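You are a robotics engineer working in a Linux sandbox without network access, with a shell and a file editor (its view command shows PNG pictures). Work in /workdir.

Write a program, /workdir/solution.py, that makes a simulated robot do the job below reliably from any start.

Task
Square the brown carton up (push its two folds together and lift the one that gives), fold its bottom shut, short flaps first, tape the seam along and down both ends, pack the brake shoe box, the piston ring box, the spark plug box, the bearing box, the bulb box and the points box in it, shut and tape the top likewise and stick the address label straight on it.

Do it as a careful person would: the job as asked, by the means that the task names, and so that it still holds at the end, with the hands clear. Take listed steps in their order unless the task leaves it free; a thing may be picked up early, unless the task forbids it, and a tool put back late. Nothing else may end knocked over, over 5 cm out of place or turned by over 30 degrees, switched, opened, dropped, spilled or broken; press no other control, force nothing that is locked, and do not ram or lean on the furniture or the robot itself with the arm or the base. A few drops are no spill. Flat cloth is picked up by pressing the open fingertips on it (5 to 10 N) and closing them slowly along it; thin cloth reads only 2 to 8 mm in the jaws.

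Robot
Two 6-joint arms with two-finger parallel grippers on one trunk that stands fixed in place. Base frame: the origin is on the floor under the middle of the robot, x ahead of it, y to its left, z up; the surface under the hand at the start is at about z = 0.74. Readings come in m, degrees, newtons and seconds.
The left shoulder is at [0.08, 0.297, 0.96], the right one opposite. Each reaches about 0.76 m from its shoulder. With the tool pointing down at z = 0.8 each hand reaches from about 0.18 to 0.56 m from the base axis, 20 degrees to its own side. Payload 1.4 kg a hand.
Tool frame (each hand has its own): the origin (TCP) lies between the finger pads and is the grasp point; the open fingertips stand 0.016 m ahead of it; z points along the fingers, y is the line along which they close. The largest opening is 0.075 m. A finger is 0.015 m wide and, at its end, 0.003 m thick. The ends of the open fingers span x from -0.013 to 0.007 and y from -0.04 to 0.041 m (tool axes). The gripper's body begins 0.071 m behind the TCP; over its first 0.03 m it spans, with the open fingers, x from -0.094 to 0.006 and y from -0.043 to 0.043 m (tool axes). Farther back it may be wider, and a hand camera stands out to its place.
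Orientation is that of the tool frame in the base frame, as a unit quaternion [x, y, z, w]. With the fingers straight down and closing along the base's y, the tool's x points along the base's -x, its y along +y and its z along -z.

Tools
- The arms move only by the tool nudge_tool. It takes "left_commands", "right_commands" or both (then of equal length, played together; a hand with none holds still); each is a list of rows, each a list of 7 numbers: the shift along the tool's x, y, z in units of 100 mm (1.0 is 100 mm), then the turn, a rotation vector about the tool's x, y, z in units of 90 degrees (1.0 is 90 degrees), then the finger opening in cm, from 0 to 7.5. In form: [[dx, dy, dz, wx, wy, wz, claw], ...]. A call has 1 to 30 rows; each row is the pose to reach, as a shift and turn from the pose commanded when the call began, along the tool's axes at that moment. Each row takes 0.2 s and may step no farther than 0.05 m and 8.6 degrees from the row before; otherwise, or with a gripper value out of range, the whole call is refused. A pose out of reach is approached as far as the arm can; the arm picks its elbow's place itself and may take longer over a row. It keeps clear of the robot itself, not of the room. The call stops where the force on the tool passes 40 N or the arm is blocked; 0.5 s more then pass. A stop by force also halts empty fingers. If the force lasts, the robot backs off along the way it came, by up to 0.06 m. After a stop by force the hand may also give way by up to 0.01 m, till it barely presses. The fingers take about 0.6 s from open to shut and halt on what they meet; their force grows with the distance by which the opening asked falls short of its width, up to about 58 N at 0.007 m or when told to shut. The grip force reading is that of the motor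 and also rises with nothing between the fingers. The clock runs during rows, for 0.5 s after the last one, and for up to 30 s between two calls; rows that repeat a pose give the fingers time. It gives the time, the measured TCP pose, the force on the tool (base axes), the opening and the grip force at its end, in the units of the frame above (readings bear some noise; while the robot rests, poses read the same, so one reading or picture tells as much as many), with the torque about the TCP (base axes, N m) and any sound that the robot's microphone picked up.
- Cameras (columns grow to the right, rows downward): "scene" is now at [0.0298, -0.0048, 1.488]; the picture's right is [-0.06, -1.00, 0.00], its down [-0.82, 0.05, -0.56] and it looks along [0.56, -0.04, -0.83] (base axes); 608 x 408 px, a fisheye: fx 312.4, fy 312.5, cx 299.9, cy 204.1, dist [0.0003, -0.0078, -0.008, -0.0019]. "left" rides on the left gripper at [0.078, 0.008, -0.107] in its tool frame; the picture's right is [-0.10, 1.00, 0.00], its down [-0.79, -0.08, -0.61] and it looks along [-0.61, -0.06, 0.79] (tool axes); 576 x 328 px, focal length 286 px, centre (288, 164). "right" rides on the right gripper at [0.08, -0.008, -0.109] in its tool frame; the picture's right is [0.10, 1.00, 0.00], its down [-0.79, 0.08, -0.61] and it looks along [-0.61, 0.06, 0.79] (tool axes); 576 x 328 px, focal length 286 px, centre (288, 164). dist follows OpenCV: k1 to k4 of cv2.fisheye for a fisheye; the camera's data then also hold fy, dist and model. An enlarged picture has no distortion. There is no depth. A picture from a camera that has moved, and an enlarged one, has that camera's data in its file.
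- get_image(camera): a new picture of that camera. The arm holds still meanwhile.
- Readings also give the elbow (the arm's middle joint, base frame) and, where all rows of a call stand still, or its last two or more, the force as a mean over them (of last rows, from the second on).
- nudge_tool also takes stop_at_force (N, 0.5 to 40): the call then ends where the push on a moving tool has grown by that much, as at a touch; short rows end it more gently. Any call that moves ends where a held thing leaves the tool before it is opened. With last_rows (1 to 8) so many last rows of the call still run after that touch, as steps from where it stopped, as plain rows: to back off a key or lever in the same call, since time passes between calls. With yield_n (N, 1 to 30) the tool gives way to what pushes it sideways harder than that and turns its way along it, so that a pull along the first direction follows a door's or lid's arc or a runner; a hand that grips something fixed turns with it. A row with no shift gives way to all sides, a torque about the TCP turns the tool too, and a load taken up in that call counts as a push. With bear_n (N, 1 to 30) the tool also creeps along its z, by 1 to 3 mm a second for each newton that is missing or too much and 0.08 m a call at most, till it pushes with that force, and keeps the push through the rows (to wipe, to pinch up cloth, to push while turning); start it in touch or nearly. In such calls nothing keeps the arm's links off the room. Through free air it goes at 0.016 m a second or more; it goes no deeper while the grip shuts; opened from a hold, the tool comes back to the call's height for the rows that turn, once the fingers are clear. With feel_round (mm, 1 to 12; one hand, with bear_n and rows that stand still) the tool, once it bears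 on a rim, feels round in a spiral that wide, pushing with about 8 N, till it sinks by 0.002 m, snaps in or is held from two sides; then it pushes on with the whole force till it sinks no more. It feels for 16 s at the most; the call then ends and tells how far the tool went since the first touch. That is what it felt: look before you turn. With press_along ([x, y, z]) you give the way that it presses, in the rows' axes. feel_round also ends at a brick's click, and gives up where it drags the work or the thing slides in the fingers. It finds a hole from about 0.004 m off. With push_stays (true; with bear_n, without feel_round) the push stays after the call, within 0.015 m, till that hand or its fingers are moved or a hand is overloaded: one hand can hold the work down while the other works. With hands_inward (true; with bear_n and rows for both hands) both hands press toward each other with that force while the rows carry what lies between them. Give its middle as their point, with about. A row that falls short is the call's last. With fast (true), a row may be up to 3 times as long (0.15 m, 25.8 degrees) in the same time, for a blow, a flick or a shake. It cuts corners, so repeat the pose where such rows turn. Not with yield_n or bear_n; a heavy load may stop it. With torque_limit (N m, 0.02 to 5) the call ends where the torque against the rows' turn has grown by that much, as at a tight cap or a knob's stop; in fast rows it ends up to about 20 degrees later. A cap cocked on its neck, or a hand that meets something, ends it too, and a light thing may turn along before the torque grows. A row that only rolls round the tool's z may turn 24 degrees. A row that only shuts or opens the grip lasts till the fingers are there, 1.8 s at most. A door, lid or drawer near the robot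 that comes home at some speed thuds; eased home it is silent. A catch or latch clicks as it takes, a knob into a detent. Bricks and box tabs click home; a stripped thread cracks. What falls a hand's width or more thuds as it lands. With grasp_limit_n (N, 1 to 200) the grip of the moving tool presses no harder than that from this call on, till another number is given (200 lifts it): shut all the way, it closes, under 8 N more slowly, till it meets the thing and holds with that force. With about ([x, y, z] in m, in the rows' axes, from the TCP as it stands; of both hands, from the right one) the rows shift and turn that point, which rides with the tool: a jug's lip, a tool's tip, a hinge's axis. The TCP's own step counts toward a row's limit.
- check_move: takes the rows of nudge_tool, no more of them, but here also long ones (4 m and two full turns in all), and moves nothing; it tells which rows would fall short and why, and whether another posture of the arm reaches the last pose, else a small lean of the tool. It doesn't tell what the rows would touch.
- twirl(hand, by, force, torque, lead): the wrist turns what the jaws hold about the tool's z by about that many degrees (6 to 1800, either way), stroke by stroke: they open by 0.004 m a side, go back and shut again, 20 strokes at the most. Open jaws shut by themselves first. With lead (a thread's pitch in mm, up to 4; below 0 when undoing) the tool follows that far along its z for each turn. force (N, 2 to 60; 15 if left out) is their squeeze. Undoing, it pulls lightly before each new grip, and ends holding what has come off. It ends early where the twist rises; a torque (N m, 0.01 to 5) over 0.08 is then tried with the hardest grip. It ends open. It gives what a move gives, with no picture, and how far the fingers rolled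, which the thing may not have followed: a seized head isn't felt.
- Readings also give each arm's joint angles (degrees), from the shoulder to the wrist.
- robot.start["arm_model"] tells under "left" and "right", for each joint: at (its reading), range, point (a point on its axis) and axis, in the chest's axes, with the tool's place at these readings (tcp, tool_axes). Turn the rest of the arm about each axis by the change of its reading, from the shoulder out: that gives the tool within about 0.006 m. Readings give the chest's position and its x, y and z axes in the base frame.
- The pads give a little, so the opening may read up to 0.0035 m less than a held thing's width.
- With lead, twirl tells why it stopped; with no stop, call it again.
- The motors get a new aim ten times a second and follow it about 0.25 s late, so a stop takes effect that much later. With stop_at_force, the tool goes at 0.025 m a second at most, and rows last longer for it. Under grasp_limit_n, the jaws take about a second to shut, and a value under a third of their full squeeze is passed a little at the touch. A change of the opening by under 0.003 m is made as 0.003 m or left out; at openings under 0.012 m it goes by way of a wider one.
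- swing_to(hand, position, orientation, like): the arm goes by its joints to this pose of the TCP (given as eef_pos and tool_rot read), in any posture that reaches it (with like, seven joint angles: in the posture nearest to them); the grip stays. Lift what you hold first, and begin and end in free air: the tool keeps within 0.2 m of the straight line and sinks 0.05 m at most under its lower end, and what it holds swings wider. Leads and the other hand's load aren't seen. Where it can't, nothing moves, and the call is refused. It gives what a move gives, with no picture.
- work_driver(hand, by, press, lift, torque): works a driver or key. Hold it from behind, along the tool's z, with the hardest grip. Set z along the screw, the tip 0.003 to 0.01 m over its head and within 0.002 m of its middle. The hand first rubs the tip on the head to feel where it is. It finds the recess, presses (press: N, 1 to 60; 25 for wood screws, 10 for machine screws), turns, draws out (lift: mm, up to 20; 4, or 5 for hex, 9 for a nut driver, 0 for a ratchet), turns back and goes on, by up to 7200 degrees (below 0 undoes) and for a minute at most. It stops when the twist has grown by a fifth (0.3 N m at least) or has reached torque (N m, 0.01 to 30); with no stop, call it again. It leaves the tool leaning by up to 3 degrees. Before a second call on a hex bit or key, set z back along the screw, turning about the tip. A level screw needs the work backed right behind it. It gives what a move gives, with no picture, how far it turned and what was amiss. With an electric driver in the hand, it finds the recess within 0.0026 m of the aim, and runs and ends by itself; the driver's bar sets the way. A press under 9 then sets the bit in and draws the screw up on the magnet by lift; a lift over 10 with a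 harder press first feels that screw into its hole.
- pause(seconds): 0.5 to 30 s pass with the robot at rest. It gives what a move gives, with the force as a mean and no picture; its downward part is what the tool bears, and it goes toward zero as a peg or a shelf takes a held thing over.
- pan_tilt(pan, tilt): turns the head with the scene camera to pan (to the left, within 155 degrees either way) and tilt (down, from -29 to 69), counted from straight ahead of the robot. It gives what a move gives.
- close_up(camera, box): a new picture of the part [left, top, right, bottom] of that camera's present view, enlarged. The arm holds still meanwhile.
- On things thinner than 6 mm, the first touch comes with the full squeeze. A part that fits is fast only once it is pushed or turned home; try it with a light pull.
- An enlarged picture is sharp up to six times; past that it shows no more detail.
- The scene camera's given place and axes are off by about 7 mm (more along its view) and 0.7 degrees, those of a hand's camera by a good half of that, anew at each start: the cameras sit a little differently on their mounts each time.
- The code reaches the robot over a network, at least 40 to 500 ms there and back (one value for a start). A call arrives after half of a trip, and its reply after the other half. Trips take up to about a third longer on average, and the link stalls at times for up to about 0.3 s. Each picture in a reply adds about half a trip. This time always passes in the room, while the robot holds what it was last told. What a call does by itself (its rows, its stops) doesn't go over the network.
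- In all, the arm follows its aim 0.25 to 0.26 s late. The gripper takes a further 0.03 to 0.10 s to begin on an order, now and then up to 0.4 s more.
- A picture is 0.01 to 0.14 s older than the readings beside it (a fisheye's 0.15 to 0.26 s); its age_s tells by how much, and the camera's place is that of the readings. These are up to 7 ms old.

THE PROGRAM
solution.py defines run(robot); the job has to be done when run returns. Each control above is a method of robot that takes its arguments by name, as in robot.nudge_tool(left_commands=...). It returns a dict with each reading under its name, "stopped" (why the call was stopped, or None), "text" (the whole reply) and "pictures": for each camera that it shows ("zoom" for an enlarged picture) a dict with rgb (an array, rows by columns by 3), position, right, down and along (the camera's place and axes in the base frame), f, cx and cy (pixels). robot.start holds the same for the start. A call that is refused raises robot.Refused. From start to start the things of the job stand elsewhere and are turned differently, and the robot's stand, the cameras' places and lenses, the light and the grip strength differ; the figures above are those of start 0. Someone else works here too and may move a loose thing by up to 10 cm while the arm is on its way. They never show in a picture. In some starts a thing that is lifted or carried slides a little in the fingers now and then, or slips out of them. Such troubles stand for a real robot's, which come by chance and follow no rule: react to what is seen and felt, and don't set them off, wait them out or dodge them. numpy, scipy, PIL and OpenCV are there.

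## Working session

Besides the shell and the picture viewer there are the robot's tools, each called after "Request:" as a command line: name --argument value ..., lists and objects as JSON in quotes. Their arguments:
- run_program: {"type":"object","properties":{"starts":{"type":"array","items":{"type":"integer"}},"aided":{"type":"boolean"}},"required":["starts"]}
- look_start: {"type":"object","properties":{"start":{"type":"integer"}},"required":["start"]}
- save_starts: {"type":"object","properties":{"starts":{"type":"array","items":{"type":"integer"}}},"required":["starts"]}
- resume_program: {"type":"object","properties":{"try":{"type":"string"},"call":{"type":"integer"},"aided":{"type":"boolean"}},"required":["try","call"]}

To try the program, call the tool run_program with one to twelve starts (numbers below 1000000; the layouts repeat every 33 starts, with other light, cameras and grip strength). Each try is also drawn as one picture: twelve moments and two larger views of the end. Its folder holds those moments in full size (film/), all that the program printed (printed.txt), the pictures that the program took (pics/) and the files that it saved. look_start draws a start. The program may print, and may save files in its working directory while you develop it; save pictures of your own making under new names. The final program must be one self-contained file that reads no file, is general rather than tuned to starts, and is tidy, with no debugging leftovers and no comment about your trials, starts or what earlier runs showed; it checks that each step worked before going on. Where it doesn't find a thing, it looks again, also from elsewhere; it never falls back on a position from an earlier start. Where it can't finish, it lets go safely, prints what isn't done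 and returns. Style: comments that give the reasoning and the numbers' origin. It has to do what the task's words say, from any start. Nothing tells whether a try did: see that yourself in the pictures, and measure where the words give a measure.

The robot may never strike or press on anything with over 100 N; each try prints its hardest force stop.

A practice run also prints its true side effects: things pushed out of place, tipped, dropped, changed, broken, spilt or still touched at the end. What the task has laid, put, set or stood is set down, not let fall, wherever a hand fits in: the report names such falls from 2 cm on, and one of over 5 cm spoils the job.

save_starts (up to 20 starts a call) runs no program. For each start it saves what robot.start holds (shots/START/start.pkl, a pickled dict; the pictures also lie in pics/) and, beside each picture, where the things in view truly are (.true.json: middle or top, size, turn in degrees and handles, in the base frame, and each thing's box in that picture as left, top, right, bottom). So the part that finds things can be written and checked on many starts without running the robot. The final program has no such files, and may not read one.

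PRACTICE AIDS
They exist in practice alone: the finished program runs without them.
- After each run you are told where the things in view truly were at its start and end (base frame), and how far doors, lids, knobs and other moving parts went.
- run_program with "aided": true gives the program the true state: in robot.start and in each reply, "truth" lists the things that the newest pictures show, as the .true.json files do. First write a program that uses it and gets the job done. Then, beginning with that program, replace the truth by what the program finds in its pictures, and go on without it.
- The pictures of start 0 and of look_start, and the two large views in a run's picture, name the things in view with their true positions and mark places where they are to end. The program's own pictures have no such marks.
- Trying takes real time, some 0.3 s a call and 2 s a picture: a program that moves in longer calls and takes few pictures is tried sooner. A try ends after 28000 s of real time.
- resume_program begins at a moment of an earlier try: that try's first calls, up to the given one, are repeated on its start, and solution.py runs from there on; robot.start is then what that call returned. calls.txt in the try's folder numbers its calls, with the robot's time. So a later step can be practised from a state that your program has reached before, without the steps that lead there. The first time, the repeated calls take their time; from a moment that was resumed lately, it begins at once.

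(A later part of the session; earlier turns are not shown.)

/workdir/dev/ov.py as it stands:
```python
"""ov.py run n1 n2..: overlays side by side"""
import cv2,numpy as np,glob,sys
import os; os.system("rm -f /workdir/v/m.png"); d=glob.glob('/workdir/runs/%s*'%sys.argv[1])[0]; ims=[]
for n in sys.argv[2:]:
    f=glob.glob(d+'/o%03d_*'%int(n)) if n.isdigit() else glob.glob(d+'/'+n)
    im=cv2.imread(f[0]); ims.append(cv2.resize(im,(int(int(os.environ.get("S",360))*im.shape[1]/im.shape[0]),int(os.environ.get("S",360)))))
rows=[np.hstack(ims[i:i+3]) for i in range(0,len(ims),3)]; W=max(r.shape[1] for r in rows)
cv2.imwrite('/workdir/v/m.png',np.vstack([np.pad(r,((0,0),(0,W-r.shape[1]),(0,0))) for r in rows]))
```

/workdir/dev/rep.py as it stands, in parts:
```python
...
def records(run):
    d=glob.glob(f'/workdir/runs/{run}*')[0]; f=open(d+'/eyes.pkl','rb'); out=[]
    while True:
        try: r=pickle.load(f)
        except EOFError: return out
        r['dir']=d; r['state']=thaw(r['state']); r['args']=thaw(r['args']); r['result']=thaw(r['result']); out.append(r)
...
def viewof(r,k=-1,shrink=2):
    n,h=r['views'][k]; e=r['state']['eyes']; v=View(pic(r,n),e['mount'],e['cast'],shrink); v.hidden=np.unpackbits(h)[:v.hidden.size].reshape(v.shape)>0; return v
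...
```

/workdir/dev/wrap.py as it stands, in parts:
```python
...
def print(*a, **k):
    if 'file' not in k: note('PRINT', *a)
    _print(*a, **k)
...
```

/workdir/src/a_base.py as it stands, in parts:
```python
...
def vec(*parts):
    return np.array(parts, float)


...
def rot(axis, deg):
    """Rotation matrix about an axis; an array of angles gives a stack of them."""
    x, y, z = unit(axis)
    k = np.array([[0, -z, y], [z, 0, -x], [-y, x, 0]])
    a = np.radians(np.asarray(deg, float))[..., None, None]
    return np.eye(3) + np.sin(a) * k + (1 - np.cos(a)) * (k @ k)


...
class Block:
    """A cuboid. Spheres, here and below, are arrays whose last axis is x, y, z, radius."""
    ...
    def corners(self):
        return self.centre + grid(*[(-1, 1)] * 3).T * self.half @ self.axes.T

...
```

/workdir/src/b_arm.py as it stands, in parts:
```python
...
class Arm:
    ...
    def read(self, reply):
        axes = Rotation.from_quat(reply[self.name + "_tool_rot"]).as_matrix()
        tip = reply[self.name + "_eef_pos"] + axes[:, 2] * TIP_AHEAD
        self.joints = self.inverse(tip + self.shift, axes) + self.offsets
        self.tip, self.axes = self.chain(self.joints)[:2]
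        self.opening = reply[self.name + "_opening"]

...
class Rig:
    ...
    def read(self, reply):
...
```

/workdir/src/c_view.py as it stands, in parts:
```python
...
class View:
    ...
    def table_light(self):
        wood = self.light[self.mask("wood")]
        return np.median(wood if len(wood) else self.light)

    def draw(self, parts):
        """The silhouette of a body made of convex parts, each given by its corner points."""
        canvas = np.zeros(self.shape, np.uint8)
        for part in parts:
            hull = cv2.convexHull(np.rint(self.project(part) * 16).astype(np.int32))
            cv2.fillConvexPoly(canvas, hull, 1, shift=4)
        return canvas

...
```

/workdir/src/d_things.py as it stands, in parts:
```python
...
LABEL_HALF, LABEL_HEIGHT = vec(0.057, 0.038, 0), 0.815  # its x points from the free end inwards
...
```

```bash
cd /workdir; ls; ls runs | tail -15; wc -l src/*
```

```text
dev
old
pics
runs
shots
solution.py
src
start0
v
122_start64
123_start60
124_start46
125_start57
125_start62
125_start65
125_start66
125_start67
125_start68
125_start69
125_start70
125_start71
125_start72
125_start73
125_start76
   133 src/a_base.py
   400 src/b_arm.py
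   137 src/c_view.py
   178 src/d_things.py
   342 src/e_eyes.py
   323 src/f_bench.py
   323 src/g_boxes.py
   514 src/h_carton.py
   269 src/i_tape.py
   122 src/j_label.py
    32 src/k_run.py
  2773 total
```

```bash
cd /workdir; grep -n "def label" -A75 src/e_eyes.py
```

```text
317:    def label(self, near, height, size=0.3):
318-        """The label lying level at a height: a patch of its size, brighter than the carton."""
319-        view = self.view(vec(near[0], near[1], height), size)
320-        paper = view.mask("grey") & (view.draw(self.card.parts()) == 0)
321-        found = [(0, None)]
322-
323-        def posed(p):
324-            return Block(vec(p[0], p[1], height), rot(Z, p[2]), LABEL_HALF)
325-
326-        for level in (0.5, 0.7, 0.9):  # log brightness above the table; the paper has 0.9 to 1.2
327-            white = paper & (view.light > view.table_light() + level)
328-            white = cv2.morphologyEx(white.astype(np.uint8), cv2.MORPH_CLOSE,
329-                                     view.brush(near, 0.008)) > 0  # wider than the print
330-            for patch in view.patches(white, 0.004, most=0.014):
331-                points = view.locate(patch, height)
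332-                x, y, _ = points.mean(0)
333-                if y < self.wall + 0.04 or not 0 < x - self.edge < 0.55:  # the walls are pale too
334-                    continue
335-                p, score = view.fit(2.0 * white - 1, lambda p: [posed(p).corners()],
336-                                    (x, y, long_way(points)), (0.003, 0.003, 3))
337-                found.append((score / max(len(patch), view.draw([posed(p).corners()]).sum()),
338-                              posed(p)))
339-        quality, label = max(found, key=lambda f: f[0])
340-        return label if quality > 0.75 else None
341-
342-
```

```bash
cd /workdir; cat src/c_view.py; cat src/j_label.py; cat src/k_run.py; cat dev/rep.py
```

```text
# --------------------------------------------------------------------------------------- pictures

# Colours are told apart by log(R/G) and log(G/B), which shade and exposure leave alone. These are
# the ranges (low, high) of the two, measured with the carton's colour balanced to CARD_COLOUR.
CARD_COLOUR, WOOD_COLOUR = vec(0.2, 0.36), vec(0.16, 0.2)
COLOURS = {
    "card": ((0.12, 0.28), (0.28, 0.46)),
    "wood": ((0.1, 0.27), (0.1, 0.28)),
    "grey": ((-0.12, 0.1), (-0.11, 0.17)),
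    "blue": ((-3, -0.03), (-3, -0.14)),
    "green": ((-3, -0.14), (0.04, 3)),
    "red": ((0.36, 4), (-0.3, 0.25)),
    "orange": ((0.28, 1.2), (0.27, 4)),
    "yellow": ((-0.1, 0.28), (0.48, 4)),
}


class View:
    """An enlarged picture (a pinhole view), with the camera's mounting error taken out."""

    def __init__(self, picture, mount, cast, shrink=2):
        rgb = cv2.resize(picture["rgb"], None, fx=1 / shrink, fy=1 / shrink,
                         interpolation=cv2.INTER_AREA)
        logs = np.log(cv2.GaussianBlur(rgb.astype(np.float32), (0, 0), 0.7) + 4)
        self.chroma = logs[..., :2] - logs[..., 1:] - cast
        self.light = logs.mean(-1)
        self.glare = rgb[..., 0] > 243  # the red is cut off there, and with it log(R/G)
        self.shape = self.light.shape
        self.focal = picture["f"] / shrink
        self.middle = vec(picture["cx"], picture["cy"]) / shrink - 0.5
        self.hidden = np.zeros(self.shape, bool)
        self.picture = picture
        self.remount(mount)

    def remount(self, mount):
        """mount: the camera's shift (3 numbers) and turn (3 more) from where it is said to be."""
        given = np.column_stack([self.picture[axis] for axis in ("right", "down", "along")])
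        self.position = self.picture["position"] + given @ mount[:3]
        self.axes = given @ turned(mount[3:])

    def project(self, points):
        d = (points - self.position) @ self.axes
        return self.middle + self.focal * d[..., :2] / np.maximum(d[..., 2:], 0.05)

    def locate(self, pixels, height):
        """The points at that height which these pixels show."""
        flat = (pixels - self.middle) / self.focal
        rays = flat @ self.axes[:, :2].T + self.axes[:, 2]
        return self.position + rays * (height - self.position[2]) / rays[..., 2:]

    def scale(self, points):
        """Pixels per metre at these points."""
        return self.focal / np.maximum((points - self.position) @ self.axes[:, 2], 0.05)

    def brush(self, point, size):
        return np.ones((round(size * self.scale(point)) | 1,) * 2, np.uint8)

    def mask(self, *colours):
        found = np.zeros(self.shape, bool)
        for colour in colours:
            low, high = np.transpose(COLOURS[colour])
            found |= ((self.chroma > low) & (self.chroma < high)).all(-1)
            if colour == "card":
                found |= self.glare & (self.chroma[..., 1] > 0.2) & (self.chroma[..., 1] < high[1])
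        return found

    def likeness_to_card(self):
        """From -1 to 1. Shade can shift the table's colour halfway to the carton's, so the line
        between the two is drawn softly, and where the fewest pixels lie."""
        brown, yellowness = self.mask("wood", "card"), self.chroma[..., 1]
        levels = np.arange(0.24, 0.335, 0.01)
        counts = (abs(yellowness[brown][:, None] - levels) < 0.02).sum(0) + 1
        level = levels[np.argmin(counts * (1 + 10 * abs(levels - 0.28)))]
        likeness = np.where(brown, np.clip((yellowness - level) / 0.05, -1, 1), -1)
        return np.where(self.glare & self.mask("card"), 1, likeness)

    def table_light(self):
        wood = self.light[self.mask("wood")]
        return np.median(wood if len(wood) else self.light)

    def draw(self, parts):
        """The silhouette of a body made of convex parts, each given by its corner points."""
        canvas = np.zeros(self.shape, np.uint8)
        for part in parts:
            hull = cv2.convexHull(np.rint(self.project(part) * 16).astype(np.int32))
            cv2.fillConvexPoly(canvas, hull, 1, shift=4)
        return canvas

    def cover(self, spheres, margin):
        """The pixels that these spheres, grown by a margin, may hide."""
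        canvas = np.zeros(self.shape, np.uint8)
        radii = (spheres[:, 3] + margin) * self.scale(spheres[:, :3])
        for pixel, radius in zip(self.project(spheres[:, :3]), radii):
            cv2.circle(canvas, np.rint(pixel).astype(int).tolist(), int(radius), 1, -1)
        return canvas > 0

    def sample(self, image, points):
        """The values of a map of this view at a grid of points."""
        return cv2.remap(image.astype(np.float32), self.project(points).astype(np.float32), None,
                         cv2.INTER_NEAREST)

    def patches(self, mask, least, most=np.inf):
        """The pixels of each patch of a mask whose area on the table is within these bounds."""
        _, labels = cv2.connectedComponents(mask.astype(np.uint8))
        patches = [np.argwhere(labels == k)[:, ::-1]
                   for k in np.flatnonzero(np.bincount(labels.ravel()) > 30) if k]
        return [patch for patch in patches
                if least < len(patch) / self.scale(self.locate(patch.mean(0), TABLE))**2 < most]

    def fit(self, weights, parts, start, scales, prior=0.0, finest=0.04):
        """Parameters for which the silhouette of parts(parameters) gathers the most weight.

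        A pattern search that tries each parameter alone and in pairs, so as not to stall on a
        ridge. With prior, straying from the start costs that share of the area per scale squared.
        """
        weights = weights.astype(np.float32)
        start, scales = np.asarray(start, float), np.asarray(scales, float)
        cost = np.asarray(prior) * self.draw(parts(start)).sum()

        def score(p):
            canvas = self.draw(parts(p))
            gathered = cv2.mean(weights, canvas)[0] * cv2.countNonZero(canvas)
            return gathered - (cost * ((p - start) / scales)**2).sum()

        single = np.eye(len(start))
        pairs = [a + sign * b for i, a in enumerate(single[:3]) for b in single[i + 1:]
                 for sign in (-1, 1)]
        best, value, size = start, score(start), 1.0
        while size > finest:
            before = value
            for direction, sign in product([*single, *pairs], (-1, 1)):
                while (tried := score(trial := best + sign * size * direction * scales)) > value:
                    best, value = trial, tried
            size *= 1 if value > before + 0.002 * abs(before) else 0.5
        return best, value


# ------------------------------------------------------------------------------------------ label

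LABEL_INSET = 0.04  # from the label's middle to the fingertips, on its free end
LABEL_BEARING = 32  # over the carton, the right hand can hold its fingers nearly level this way


def label_spot(carton, along, above):
    """A point over the half of the top that is to bear the label, the one nearer the right arm."""
    return carton.at(-0.028, along, above)


def see_top(bench):
    """The shut carton. Its two ends are alike; take it with its y axis towards the robot."""
    carton = bench.see_carton()
    carton.yaw = 145 + wrap(carton.yaw - 145, 180)
    return carton


def drawn_off(label):
    """How far the hand draws the label: up and back along it, but never much towards the wall."""
    return 0.12 * Z - 0.1 * heading(min(yaw_of(label), 10))


def label_grasp(bench):
    """Find the label. The jaws go above and below the end that overhangs the feeder, the fingers
    dipping as little as may be and swung aside for reach: gives that grasp and its swing."""
    eyes = bench.eyes
    label = bench.label = eyes.seek("the label", eyes.label, bench.label.centre, LABEL_HEIGHT)
    bench.feeder = feeder_of(label)
    inwards = label.axes[:, 0]
    tip = label.centre - LABEL_INSET * inwards
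    swings, dips = grid(range(-65, 11, 5), (30, 34, 38))
    axes = label.axes @ rot(Y, dips) @ rot(Z, swings) @ frame(X, Z)
    ease = np.min([bench.ease(bench.right, tip + by, axes, bench.things(bench.feeder), 0.03)
                   for by in (0, -0.035 * inwards, drawn_off(label))], 0)
    best = np.argmax(np.minimum(ease, 2) - 0.02 * abs(swings) - 0.05 * dips)
    if ease[best] < 0:
        raise Trouble("the hand can't get at the label")
    return Goal(tip, axes[best], 0.022), swings[best]


def take_label(bench):
    """Turn the carton to suit the grasp, pinch the label and draw it off its feeder."""
    rig, arm, eyes = bench.rig, bench.right, bench.eyes
    yaw = 90 + LABEL_BEARING - label_grasp(bench)[1]
    slide(bench, replace(bench.carton, centre=np.maximum(bench.spot, 0.43 * X), yaw=yaw))
    grasp, label = label_grasp(bench)[0], bench.label
    inwards = label.axes[:, 0]
    bench.go({arm: grasp.moved(0.06 * Z - 0.035 * inwards, jaws=0.03)})
    rig.move({arm: grasp.moved(-0.035 * inwards, jaws=0.03)}, step=0.015)
    rig.settle(arm)
    for back in (0, 0.005, 0.01):
        for _ in range(2):
            rig.move({arm: grasp.moved(-back * inwards)}, step=0.008, hold=1)
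            arm.correct()
        rig.grip([arm], 20)
        if arm.opening < 0.003:  # or else the jaws have the feeder's lip as well
            break
        rig.release([arm], grasp.jaws)
    else:
        rig.move({arm: grasp.moved(-0.035 * inwards)}, step=0.008)
        raise Trouble("the label can't be taken without its feeder")
    arm.load = Load(LABEL, Block(0.03 * Z, grasp.axes.T @ label.axes, vec(0.055, 0.04, 0.03)))
    rig.move({arm: arm.aim.moved(drawn_off(label))}, step=0.008)
    bench.rest(arm)
    if (seen := eyes.label(label.centre, LABEL_HEIGHT)) and not shifted(label, seen, 0.04, 20):
        arm.load = None
        raise Trouble("the label has stayed on its feeder")


def on_label(carton, along, above, force=0):
    return Goal(label_spot(carton, along, above), tilted(-45, 45, -60), 0, -force * Z)


def lay_label(bench):
    """Lay the label on the top, its long side along the seam; the left hand pins it there."""
    rig, left, right, carton = bench.rig, bench.left, bench.right, see_top(bench)
    axes = rot(Z, carton.yaw - 90) @ right.load.thing.axes.T

    def lay(along, above):
        return Goal(label_spot(carton, along, above), axes)

    bench.approach({right: lay(0.025, 0.095)})
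    # The free end droops and touches first; the hand comes down along the arc of the paper.
    rig.move({right: [lay(0.025, 0.07), lay(0.035, 0.05), lay(0.045, 0.025), lay(0.05, 0.01)]},
             step=0.008, hold=1)
    right.load = None
    try:
        bench.go({left: on_label(carton, -0.035, 0.05)})
        rig.move({left: [on_label(carton, -0.035, 0.003, force) for force in (0, 5)]},
                 step=0.01, hold=2)
    finally:
        bench.let_go(right, 0.01)
    rig.move({right: lay(0.085, 0.014)}, step=0.005)
    rig.move({right: lay(0.15, 0.05)}, step=0.012)
    bench.rest(right)
    rig.move({left: [on_label(carton, -0.035, above) for above in (0.003, 0.06)]}, step=0.01)
    bench.rest()


def stick_label(bench):
    """Take the label, lay it and press it on, going on from wherever an earlier go has left off."""
    rig, left, eyes = bench.rig, bench.left, bench.eyes
    if not bench.right.load and not eyes.label(bench.see_carton().centre, bench.carton.top + CARD):
        take_label(bench)
    if bench.right.load:
        lay_label(bench)
    carton = see_top(bench)
    label = eyes.seek("the label", eyes.label, carton.centre, carton.top + CARD)
    middle = (label.centre - carton.centre) @ carton.axes[:, 1]
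    bench.approach({left: on_label(carton, middle, 0.05)})
    for along in middle + vec(0, 0.04, -0.04):  # spot by spot; wiping would drag the label along
        stages = ((0.02, 0), (0.003, 0), (0.003, 6))
        rig.move({left: [on_label(carton, along, *stage) for stage in stages]}, step=0.01, hold=2)
        rig.move({left: [on_label(carton, along, *stage) for stage in stages[1::-1]]}, step=0.01)
    rig.move({left: left.aim.moved(0.04 * Z)})
    bench.rest()
    label = eyes.seek("the label", eyes.label, carton.centre, carton.top + CARD)
    if abs(wrap(yaw_of(label) - carton.yaw, 90)) > 8:
        print("The label is not straight.")


# -------------------------------------------------------------------------------------------- job

STEPS = (
    ("looking over the table", get_ready),
    ("making room", make_room),
    ("squaring the carton", square),
    ("standing it on its top", stand_on_top),
    ("folding the short bottom flaps", fold_short_flaps),
    ("folding the long bottom flaps", fold_long_flaps),
    ("taping the bottom", tape),
    ("laying the carton down", lay_down),
    ("standing it upright", stand_upright),
    ("packing the boxes", pack),
    ("folding the short top flaps", fold_short_flaps),
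    ("folding the long top flaps", fold_long_flaps),
    ("taping the top", tape),
    ("sticking on the label", stick_label),
    ("putting the tape gun back", return_gun),
)


def run(robot):
    bench = Bench(robot)
    for number, (_, step) in enumerate(STEPS):
        try:
            bench.attempt(step)
        except Trouble as trouble:
            print(f"Stopped: {trouble}. Not done:", ", ".join(what for what, _ in STEPS[number:]))
            with suppress(Trouble, robot.Refused):
                bench.back_off()
            return
    print("Done.")
"""replay of recorded vision calls"""
exec(open('/workdir/dev/base.py').read())
def thaw(o):
    if isinstance(o, tuple) and o[0] == '@': return globals()[o[1]](**thaw(o[2]))
    if isinstance(o, dict): return {k: thaw(v) for k, v in o.items()}
    if isinstance(o, list): return [thaw(v) for v in o]
    return o
def records(run):
    d=glob.glob(f'/workdir/runs/{run}*')[0]; f=open(d+'/eyes.pkl','rb'); out=[]
    while True:
        try: r=pickle.load(f)
        except EOFError: return out
        r['dir']=d; r['state']=thaw(r['state']); r['args']=thaw(r['args']); r['result']=thaw(r['result']); out.append(r)
@lru_cache
def sums(d): return {int(cv2.imread(f).sum()):f for f in glob.glob(d+'/pics/*zoom*.png')}
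def pic(r,n): return loadpic(sums(r['dir'])[n] if n>1e5 else sorted(glob.glob(r['dir']+'/pics/*zoom*.png'))[-1])
def viewof(r,k=-1,shrink=2):
    n,h=r['views'][k]; e=r['state']['eyes']; v=View(pic(r,n),e['mount'],e['cast'],shrink); v.hidden=np.unpackbits(h)[:v.hidden.size].reshape(v.shape)>0; return v
def bench_of(r):
    class Rb:
        class Refused(Exception): pass
        start=dict(text='',**{h+k:v for h,y in(('left',.25),('right',-.25)) for k,v in (('_eef_pos',vec(.3,y,.95)),('_tool_rot',[0,1,0,0]),('_opening',.075))})
    b=Bench(Rb); st=r['state']
    for k,o in dict(bench=b,eyes=b.eyes,left=b.left,right=b.right).items(): vars(o).update(st[k])
    return b
```

```bash
cd /workdir; grep -a "=====\|PRINT\|heard" runs/125_start72/log.txt | tail -20 | cut -c1-200; ls runs/125_start72 | tail -30
```

```text
677 1295.5    !  heard: rip
678 1297.8    !  heard: rip
679 1300.1    !  heard: rip
680 1302.4    !  heard: rip
681 1304.7    !  heard: rip
684 1307.3    !  heard: rip
691 1315.1    !  heard: rip
692 1317.3    !  heard: rip
693 1318.6    !  heard: rip
700 1327.3    !  heard: snap
715 1358.5 ===== 13 sticking on the label real 1306
773 1470.6 PRINT the label is not to be seen; trying again
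777 1475.4 ===== 13 sticking on the label real 1402
788 1482.2 PRINT the label is not to be seen; trying again
792 1487.0 ===== 13 sticking on the label real 1411
803 1493.6 PRINT the label is not to be seen; trying again
807 1498.4 ===== 13 sticking on the label real 1421
818 1505.0 PRINT the label is not to be seen; trying again
822 1509.8 ===== 13 sticking on the label real 1431
833 1516.5 PRINT Stopped: the label is not to be seen. Not done: sticking on the label, putting the tape gun back
o750_label.jpg
o751_carton.jpg
o754_carton.jpg
o764_carton.jpg
o765_label.jpg
o768_label.jpg
o771_label.jpg
o778_carton.jpg
o779_label.jpg
o780_label.jpg
o783_label.jpg
o786_label.jpg
o793_carton.jpg
o794_label.jpg
o795_label.jpg
o798_label.jpg
o801_label.jpg
o808_carton.jpg
o809_label.jpg
o810_label.jpg
o813_label.jpg
o816_label.jpg
o823_carton.jpg
o824_label.jpg
o825_label.jpg
o828_label.jpg
o831_label.jpg
pics
printed.txt
solution.py
```

```bash
cd /workdir; C=170 dev/m 125_start72 715 800 | cut -c1-170 | head -70; python dev/ov.py 125_start72 750 765 779 780
```

```text
715 ===== 13 sticking on the label real 1306
716 carton Carton [.411 .029 66. 2.25 90. 90. 90. 90.] T[.472 .171 .792] y66 t90 btf=90 ftf=90 ltf=91 rtf=90
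717 label None
717 > take_label
718 label [.541 -.473 .815] y0 err [-2. 2. 0.] 0
719 carton Carton [.411 .029 66. 2.25 90. 90. 90. 90.] T[.472 .171 .792] y66 t90 btf=90 ftf=90 ltf=91 rtf=90
719 > slide_stroke
722 l [.41 .147 .806] e[1 1 -2] r [.414 -.09 .808] e[1 -2 0] 
723 l [.407 .146 .804] e[-2 -1 -4] r [.412 -.089 .808] e[-1 0 0] 
724 l [.407 .146 .805] e[-2 -1 -3] r [.412 -.089 .807] e[-1 0 -1] 
725 l [.404 .146 .805] e[-5 -1 -3] r [.412 -.088 .807] e[-1 0 -1] 
726 carton Carton [.411 .029 66. 2.25 90. 90. 90. 90.] T[.472 .171 .792] y66 t90 btf=90 ftf=90 ltf=91 rtf=90
727 l [.36 .103 .812] e[-1 -2 4] F2 r [.478 -.044 .811] e[-2 1 3] F2 
728 l [.355 .133 .805] e[-3 -2 -3] r [.482 -.074 .805] e[-1 1 -3] 
730 carton Carton [.421 .029 96.25 3.188 90. 90. 90. 90.] T[.403 .181 .792] y96 t90 btf=90 ftf=90 ltf=91 rtf=90
730 > slide_stroke
732 l [.36 .13 .806] e[0 0 -2] r [.482 -.071 .808] e[0 0 0] 
733 l [.358 .128 .805] e[-2 -1 -3] r [.482 -.071 .808] e[0 0 0] 
734 l [.357 .129 .805] e[-3 -1 -3] r [.482 -.071 .808] e[0 0 0] 
735 l [.357 .129 .806] e[-3 -1 -2] r [.482 -.071 .808] e[0 0 0] 
736 carton Carton [.421 .029 96.25 2.812 90. 90. 90. 90.] T[.403 .181 .792] y96 t90 btf=90 ftf=90 ltf=91 rtf=90
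737 l [.345 .063 .815] e[4 -2 7] F2 r [.517 -.007 .807] e[-2 -2 -1] F2 
738 l [.32 .087 .805] e[-3 -2 -3] r [.536 -.026 .808] e[-1 2 0] 
740 carton Carton [.432 .028 128. 2.062 90. 90. 90. 90.] T[.337 .147 .792] y128 t90 btf=90 ftf=90 ltf=91 rtf=90
741 label [.541 -.473 .815] y0 err [-2. 2. 0.] 0
743 r [.468 -.476 .818] e[2 -2 3] o29.9 
744 r [.466 -.475 .816] e[0 -1 1] o29.9 
745 r [.498 -.473 .815] e[-3 1 0] o22.1 
746 r [0.5 -.474 .816] e[-1 0 1] o22.1 
747 r [.505 -.473 .824] e[4 1 9] r3 
748 r [.404 -.474 .93] e[3 0 -5] 
750 label None
750 > lay_label
751 carton Carton [.431 .028 128. 2.062 90. 90. 90. 90.] T[.337 .147 .792] y128 t90 btf=90 ftf=90 ltf=91 rtf=90
753 r [.428 -.011 .939] e[-1 -1 1] 
754 carton Carton [.432 .028 127.75 2.812 90. 90. 90. 90.] T[.337 .147 .792] y128 t90 btf=90 ftf=90 ltf=91 rtf=90
755 r [.413 -.021 .857] e[5 4 4] 
757 l [.476 .031 .848] e[0 3 2] F5 
758 r [.413 -.021 .856] e[4 4 3] o10.3 
759 r [.382 -.044 .85] e[1 3 -7] o10.3 
760 r [.333 -.084 .891] e[4 3 -2] o10.3 
762 l [.474 .029 .894] e[-2 2 -9] 
764 carton Carton [.431 .028 128. 3. 90. 90. 90. 90.] T[.336 .146 .792] y128 t90 btf=90 ftf=90 ltf=91 rtf=90
765 label None
768 label None
771 label None
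773 PRINT the label is not to be seen; trying again
774 l [.49 .404 1.134] e[0 -2 0] r [.494 -.301 1.148] e[0 -1 0] o10.3 
777 ===== 13 sticking on the label real 1402
778 carton Carton [.431 .028 128. 2.25 90. 90. 90. 90.] T[.336 .146 .792] y128 t90 btf=90 ftf=90 ltf=91 rtf=90
779 label None
779 > take_label
780 label None
783 label None
786 label None
788 PRINT the label is not to be seen; trying again
789 l [.486 .407 1.136] e[0 -2 -1] r [.495 -.301 1.148] e[0 0 0] o10.3 
792 ===== 13 sticking on the label real 1411
793 carton Carton [.43 .027 128. 2.25 90. 90. 90. 90.] T[.336 .146 .792] y128 t90 btf=90 ftf=90 ltf=91 rtf=90
794 label None
794 > take_label
795 label None
798 label None
```

View /workdir/v/m.png

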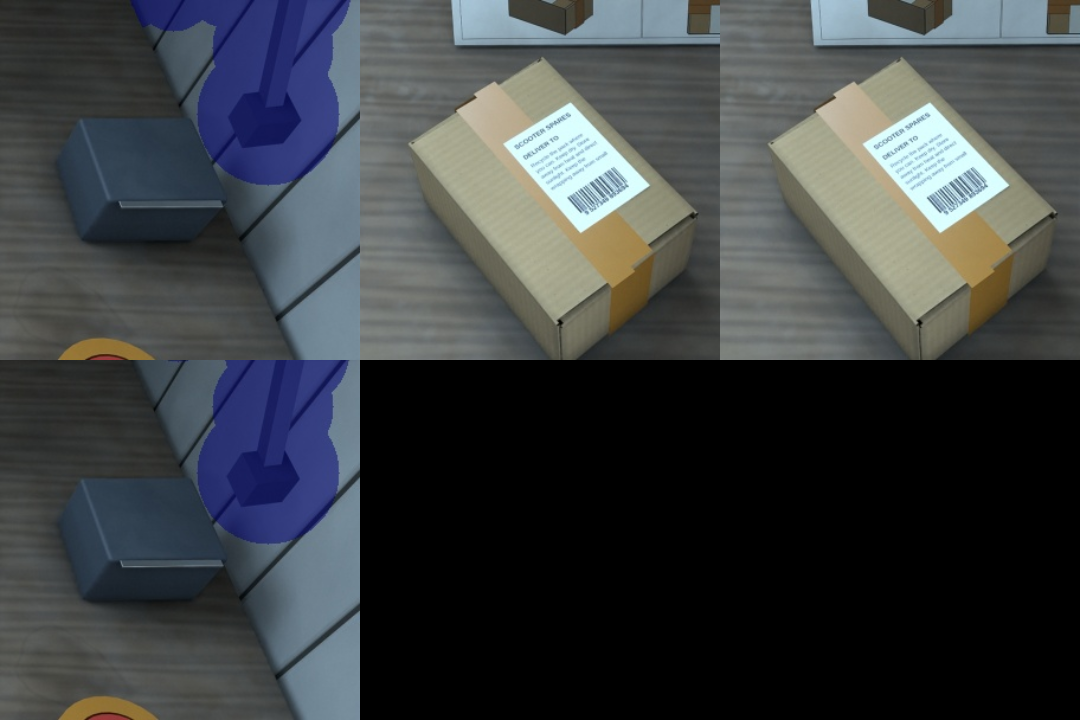

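```bash
cd /workdir/dev; cat > s_.py <<'E'
exec(open('rep.py').read())
for run in ['125_start72','125_start57','125_start62','125_start65','125_start66','125_start68','125_start69','125_start70','125_start71','125_start73','125_start76']:
    rs=[r for r in records(run) if r['name']=='label']
    for r in (rs[0], rs[-1] if run!='125_start72' else [x for x in rs if x['n']==765][0]):
        v=viewof(r); rgb=cv2.resize(v.picture['rgb'],None,fx=.5,fy=.5,interpolation=cv2.INTER_AREA)
        if r['result'] is not None: m=v.draw([r['result'].corners()])>0
        else: m=v.draw([Block(vec(.445,.004,.846),rot(Z,-53),LABEL_HALF*0.7).corners()])>0
        m&=v.light>np.median(v.light[m])
        print(run,r['n'],r['result'] is not None,np.median(rgb[m],0),np.round(np.median(v.chroma[m],0),2),np.round(r['state']['eyes']['cast'],2),round(float(np.median(v.light[m])-v.table_light()),2))
E
python s_.py
```

```text
125_start72 7 True [168. 200. 222.] [0.03 0.09] [-0.2  -0.19] 1.11
125_start72 765 False [219. 255. 255.] [0.05 0.19] [-0.2  -0.19] 0.94
125_start57 7 True [191. 190. 185.] [0.02 0.07] [-0.02 -0.05] 1.09
125_start57 852 True [249. 249. 250.] [0.02 0.05] [-0.02 -0.05] 1.21
125_start62 7 True [158.  157.  154.5] [0.01 0.07] [-0.01 -0.05] 0.98
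125_start62 1022 True [242. 243. 246.] [0.01 0.04] [-0.01 -0.05] 1.12
125_start65 7 False [nan nan nan] [nan nan] [-0.   -0.06] nan
125_start65 844 True [255. 255. 255.] [0.   0.06] [-0.   -0.06] 1.06
125_start66 7 True [165. 176. 173.] [0.02 0.07] [-0.09 -0.05] 1.11
125_start66 841 True [226. 244. 245.] [0.01 0.05] [-0.09 -0.05] 1.14
125_start68 7 True [187. 186. 182.] [0.02 0.08] [-0.02 -0.06] 1.02
125_start68 900 True [255. 255. 255.] [0.02 0.06] [-0.02 -0.06] 0.96
125_start69 7 True [183. 181. 178.] [0.02 0.07] [-0.01 -0.06] 1.19
125_start69 815 True [237. 237. 239.] [0.01 0.05] [-0.01 -0.06] 1.04
125_start70 7 True [174. 176. 171.] [0.02 0.08] [-0.03 -0.05] 1.25
125_start70 922 True [232. 235. 232.] [0.02 0.06] [-0.03 -0.04] 1.16
125_start71 7 True [195. 188. 179.] [0.02 0.08] [ 0.01 -0.02] 1.04
125_start71 755 True [255. 255. 255.] [-0.01  0.03] [ 0.01 -0.02] 1.06
125_start73 7 True [191. 186. 177.] [0.02 0.08] [ 0.01 -0.03] 1.12
125_start73 793 True [252. 248. 244.] [0.01 0.05] [ 0.01 -0.03] 1.02
125_start76 7 True [201. 202. 198.] [0.02 0.08] [-0.03 -0.06] 1.0
125_start76 851 True [255. 255. 255.] [0.03 0.06] [-0.03 -0.06] 0.99
numpy/_core/fromnumeric.py:3860: RuntimeWarning: Mean of empty slice.
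  return _methods._mean(a, axis=axis, dtype=dtype,
numpy/_core/_methods.py:144: RuntimeWarning: invalid value encountered in divide
  ret = ret.dtype.type(ret / rcount)
numpy/_core/_methods.py:136: RuntimeWarning: invalid value encountered in divide
  ret = um.true_divide(
```

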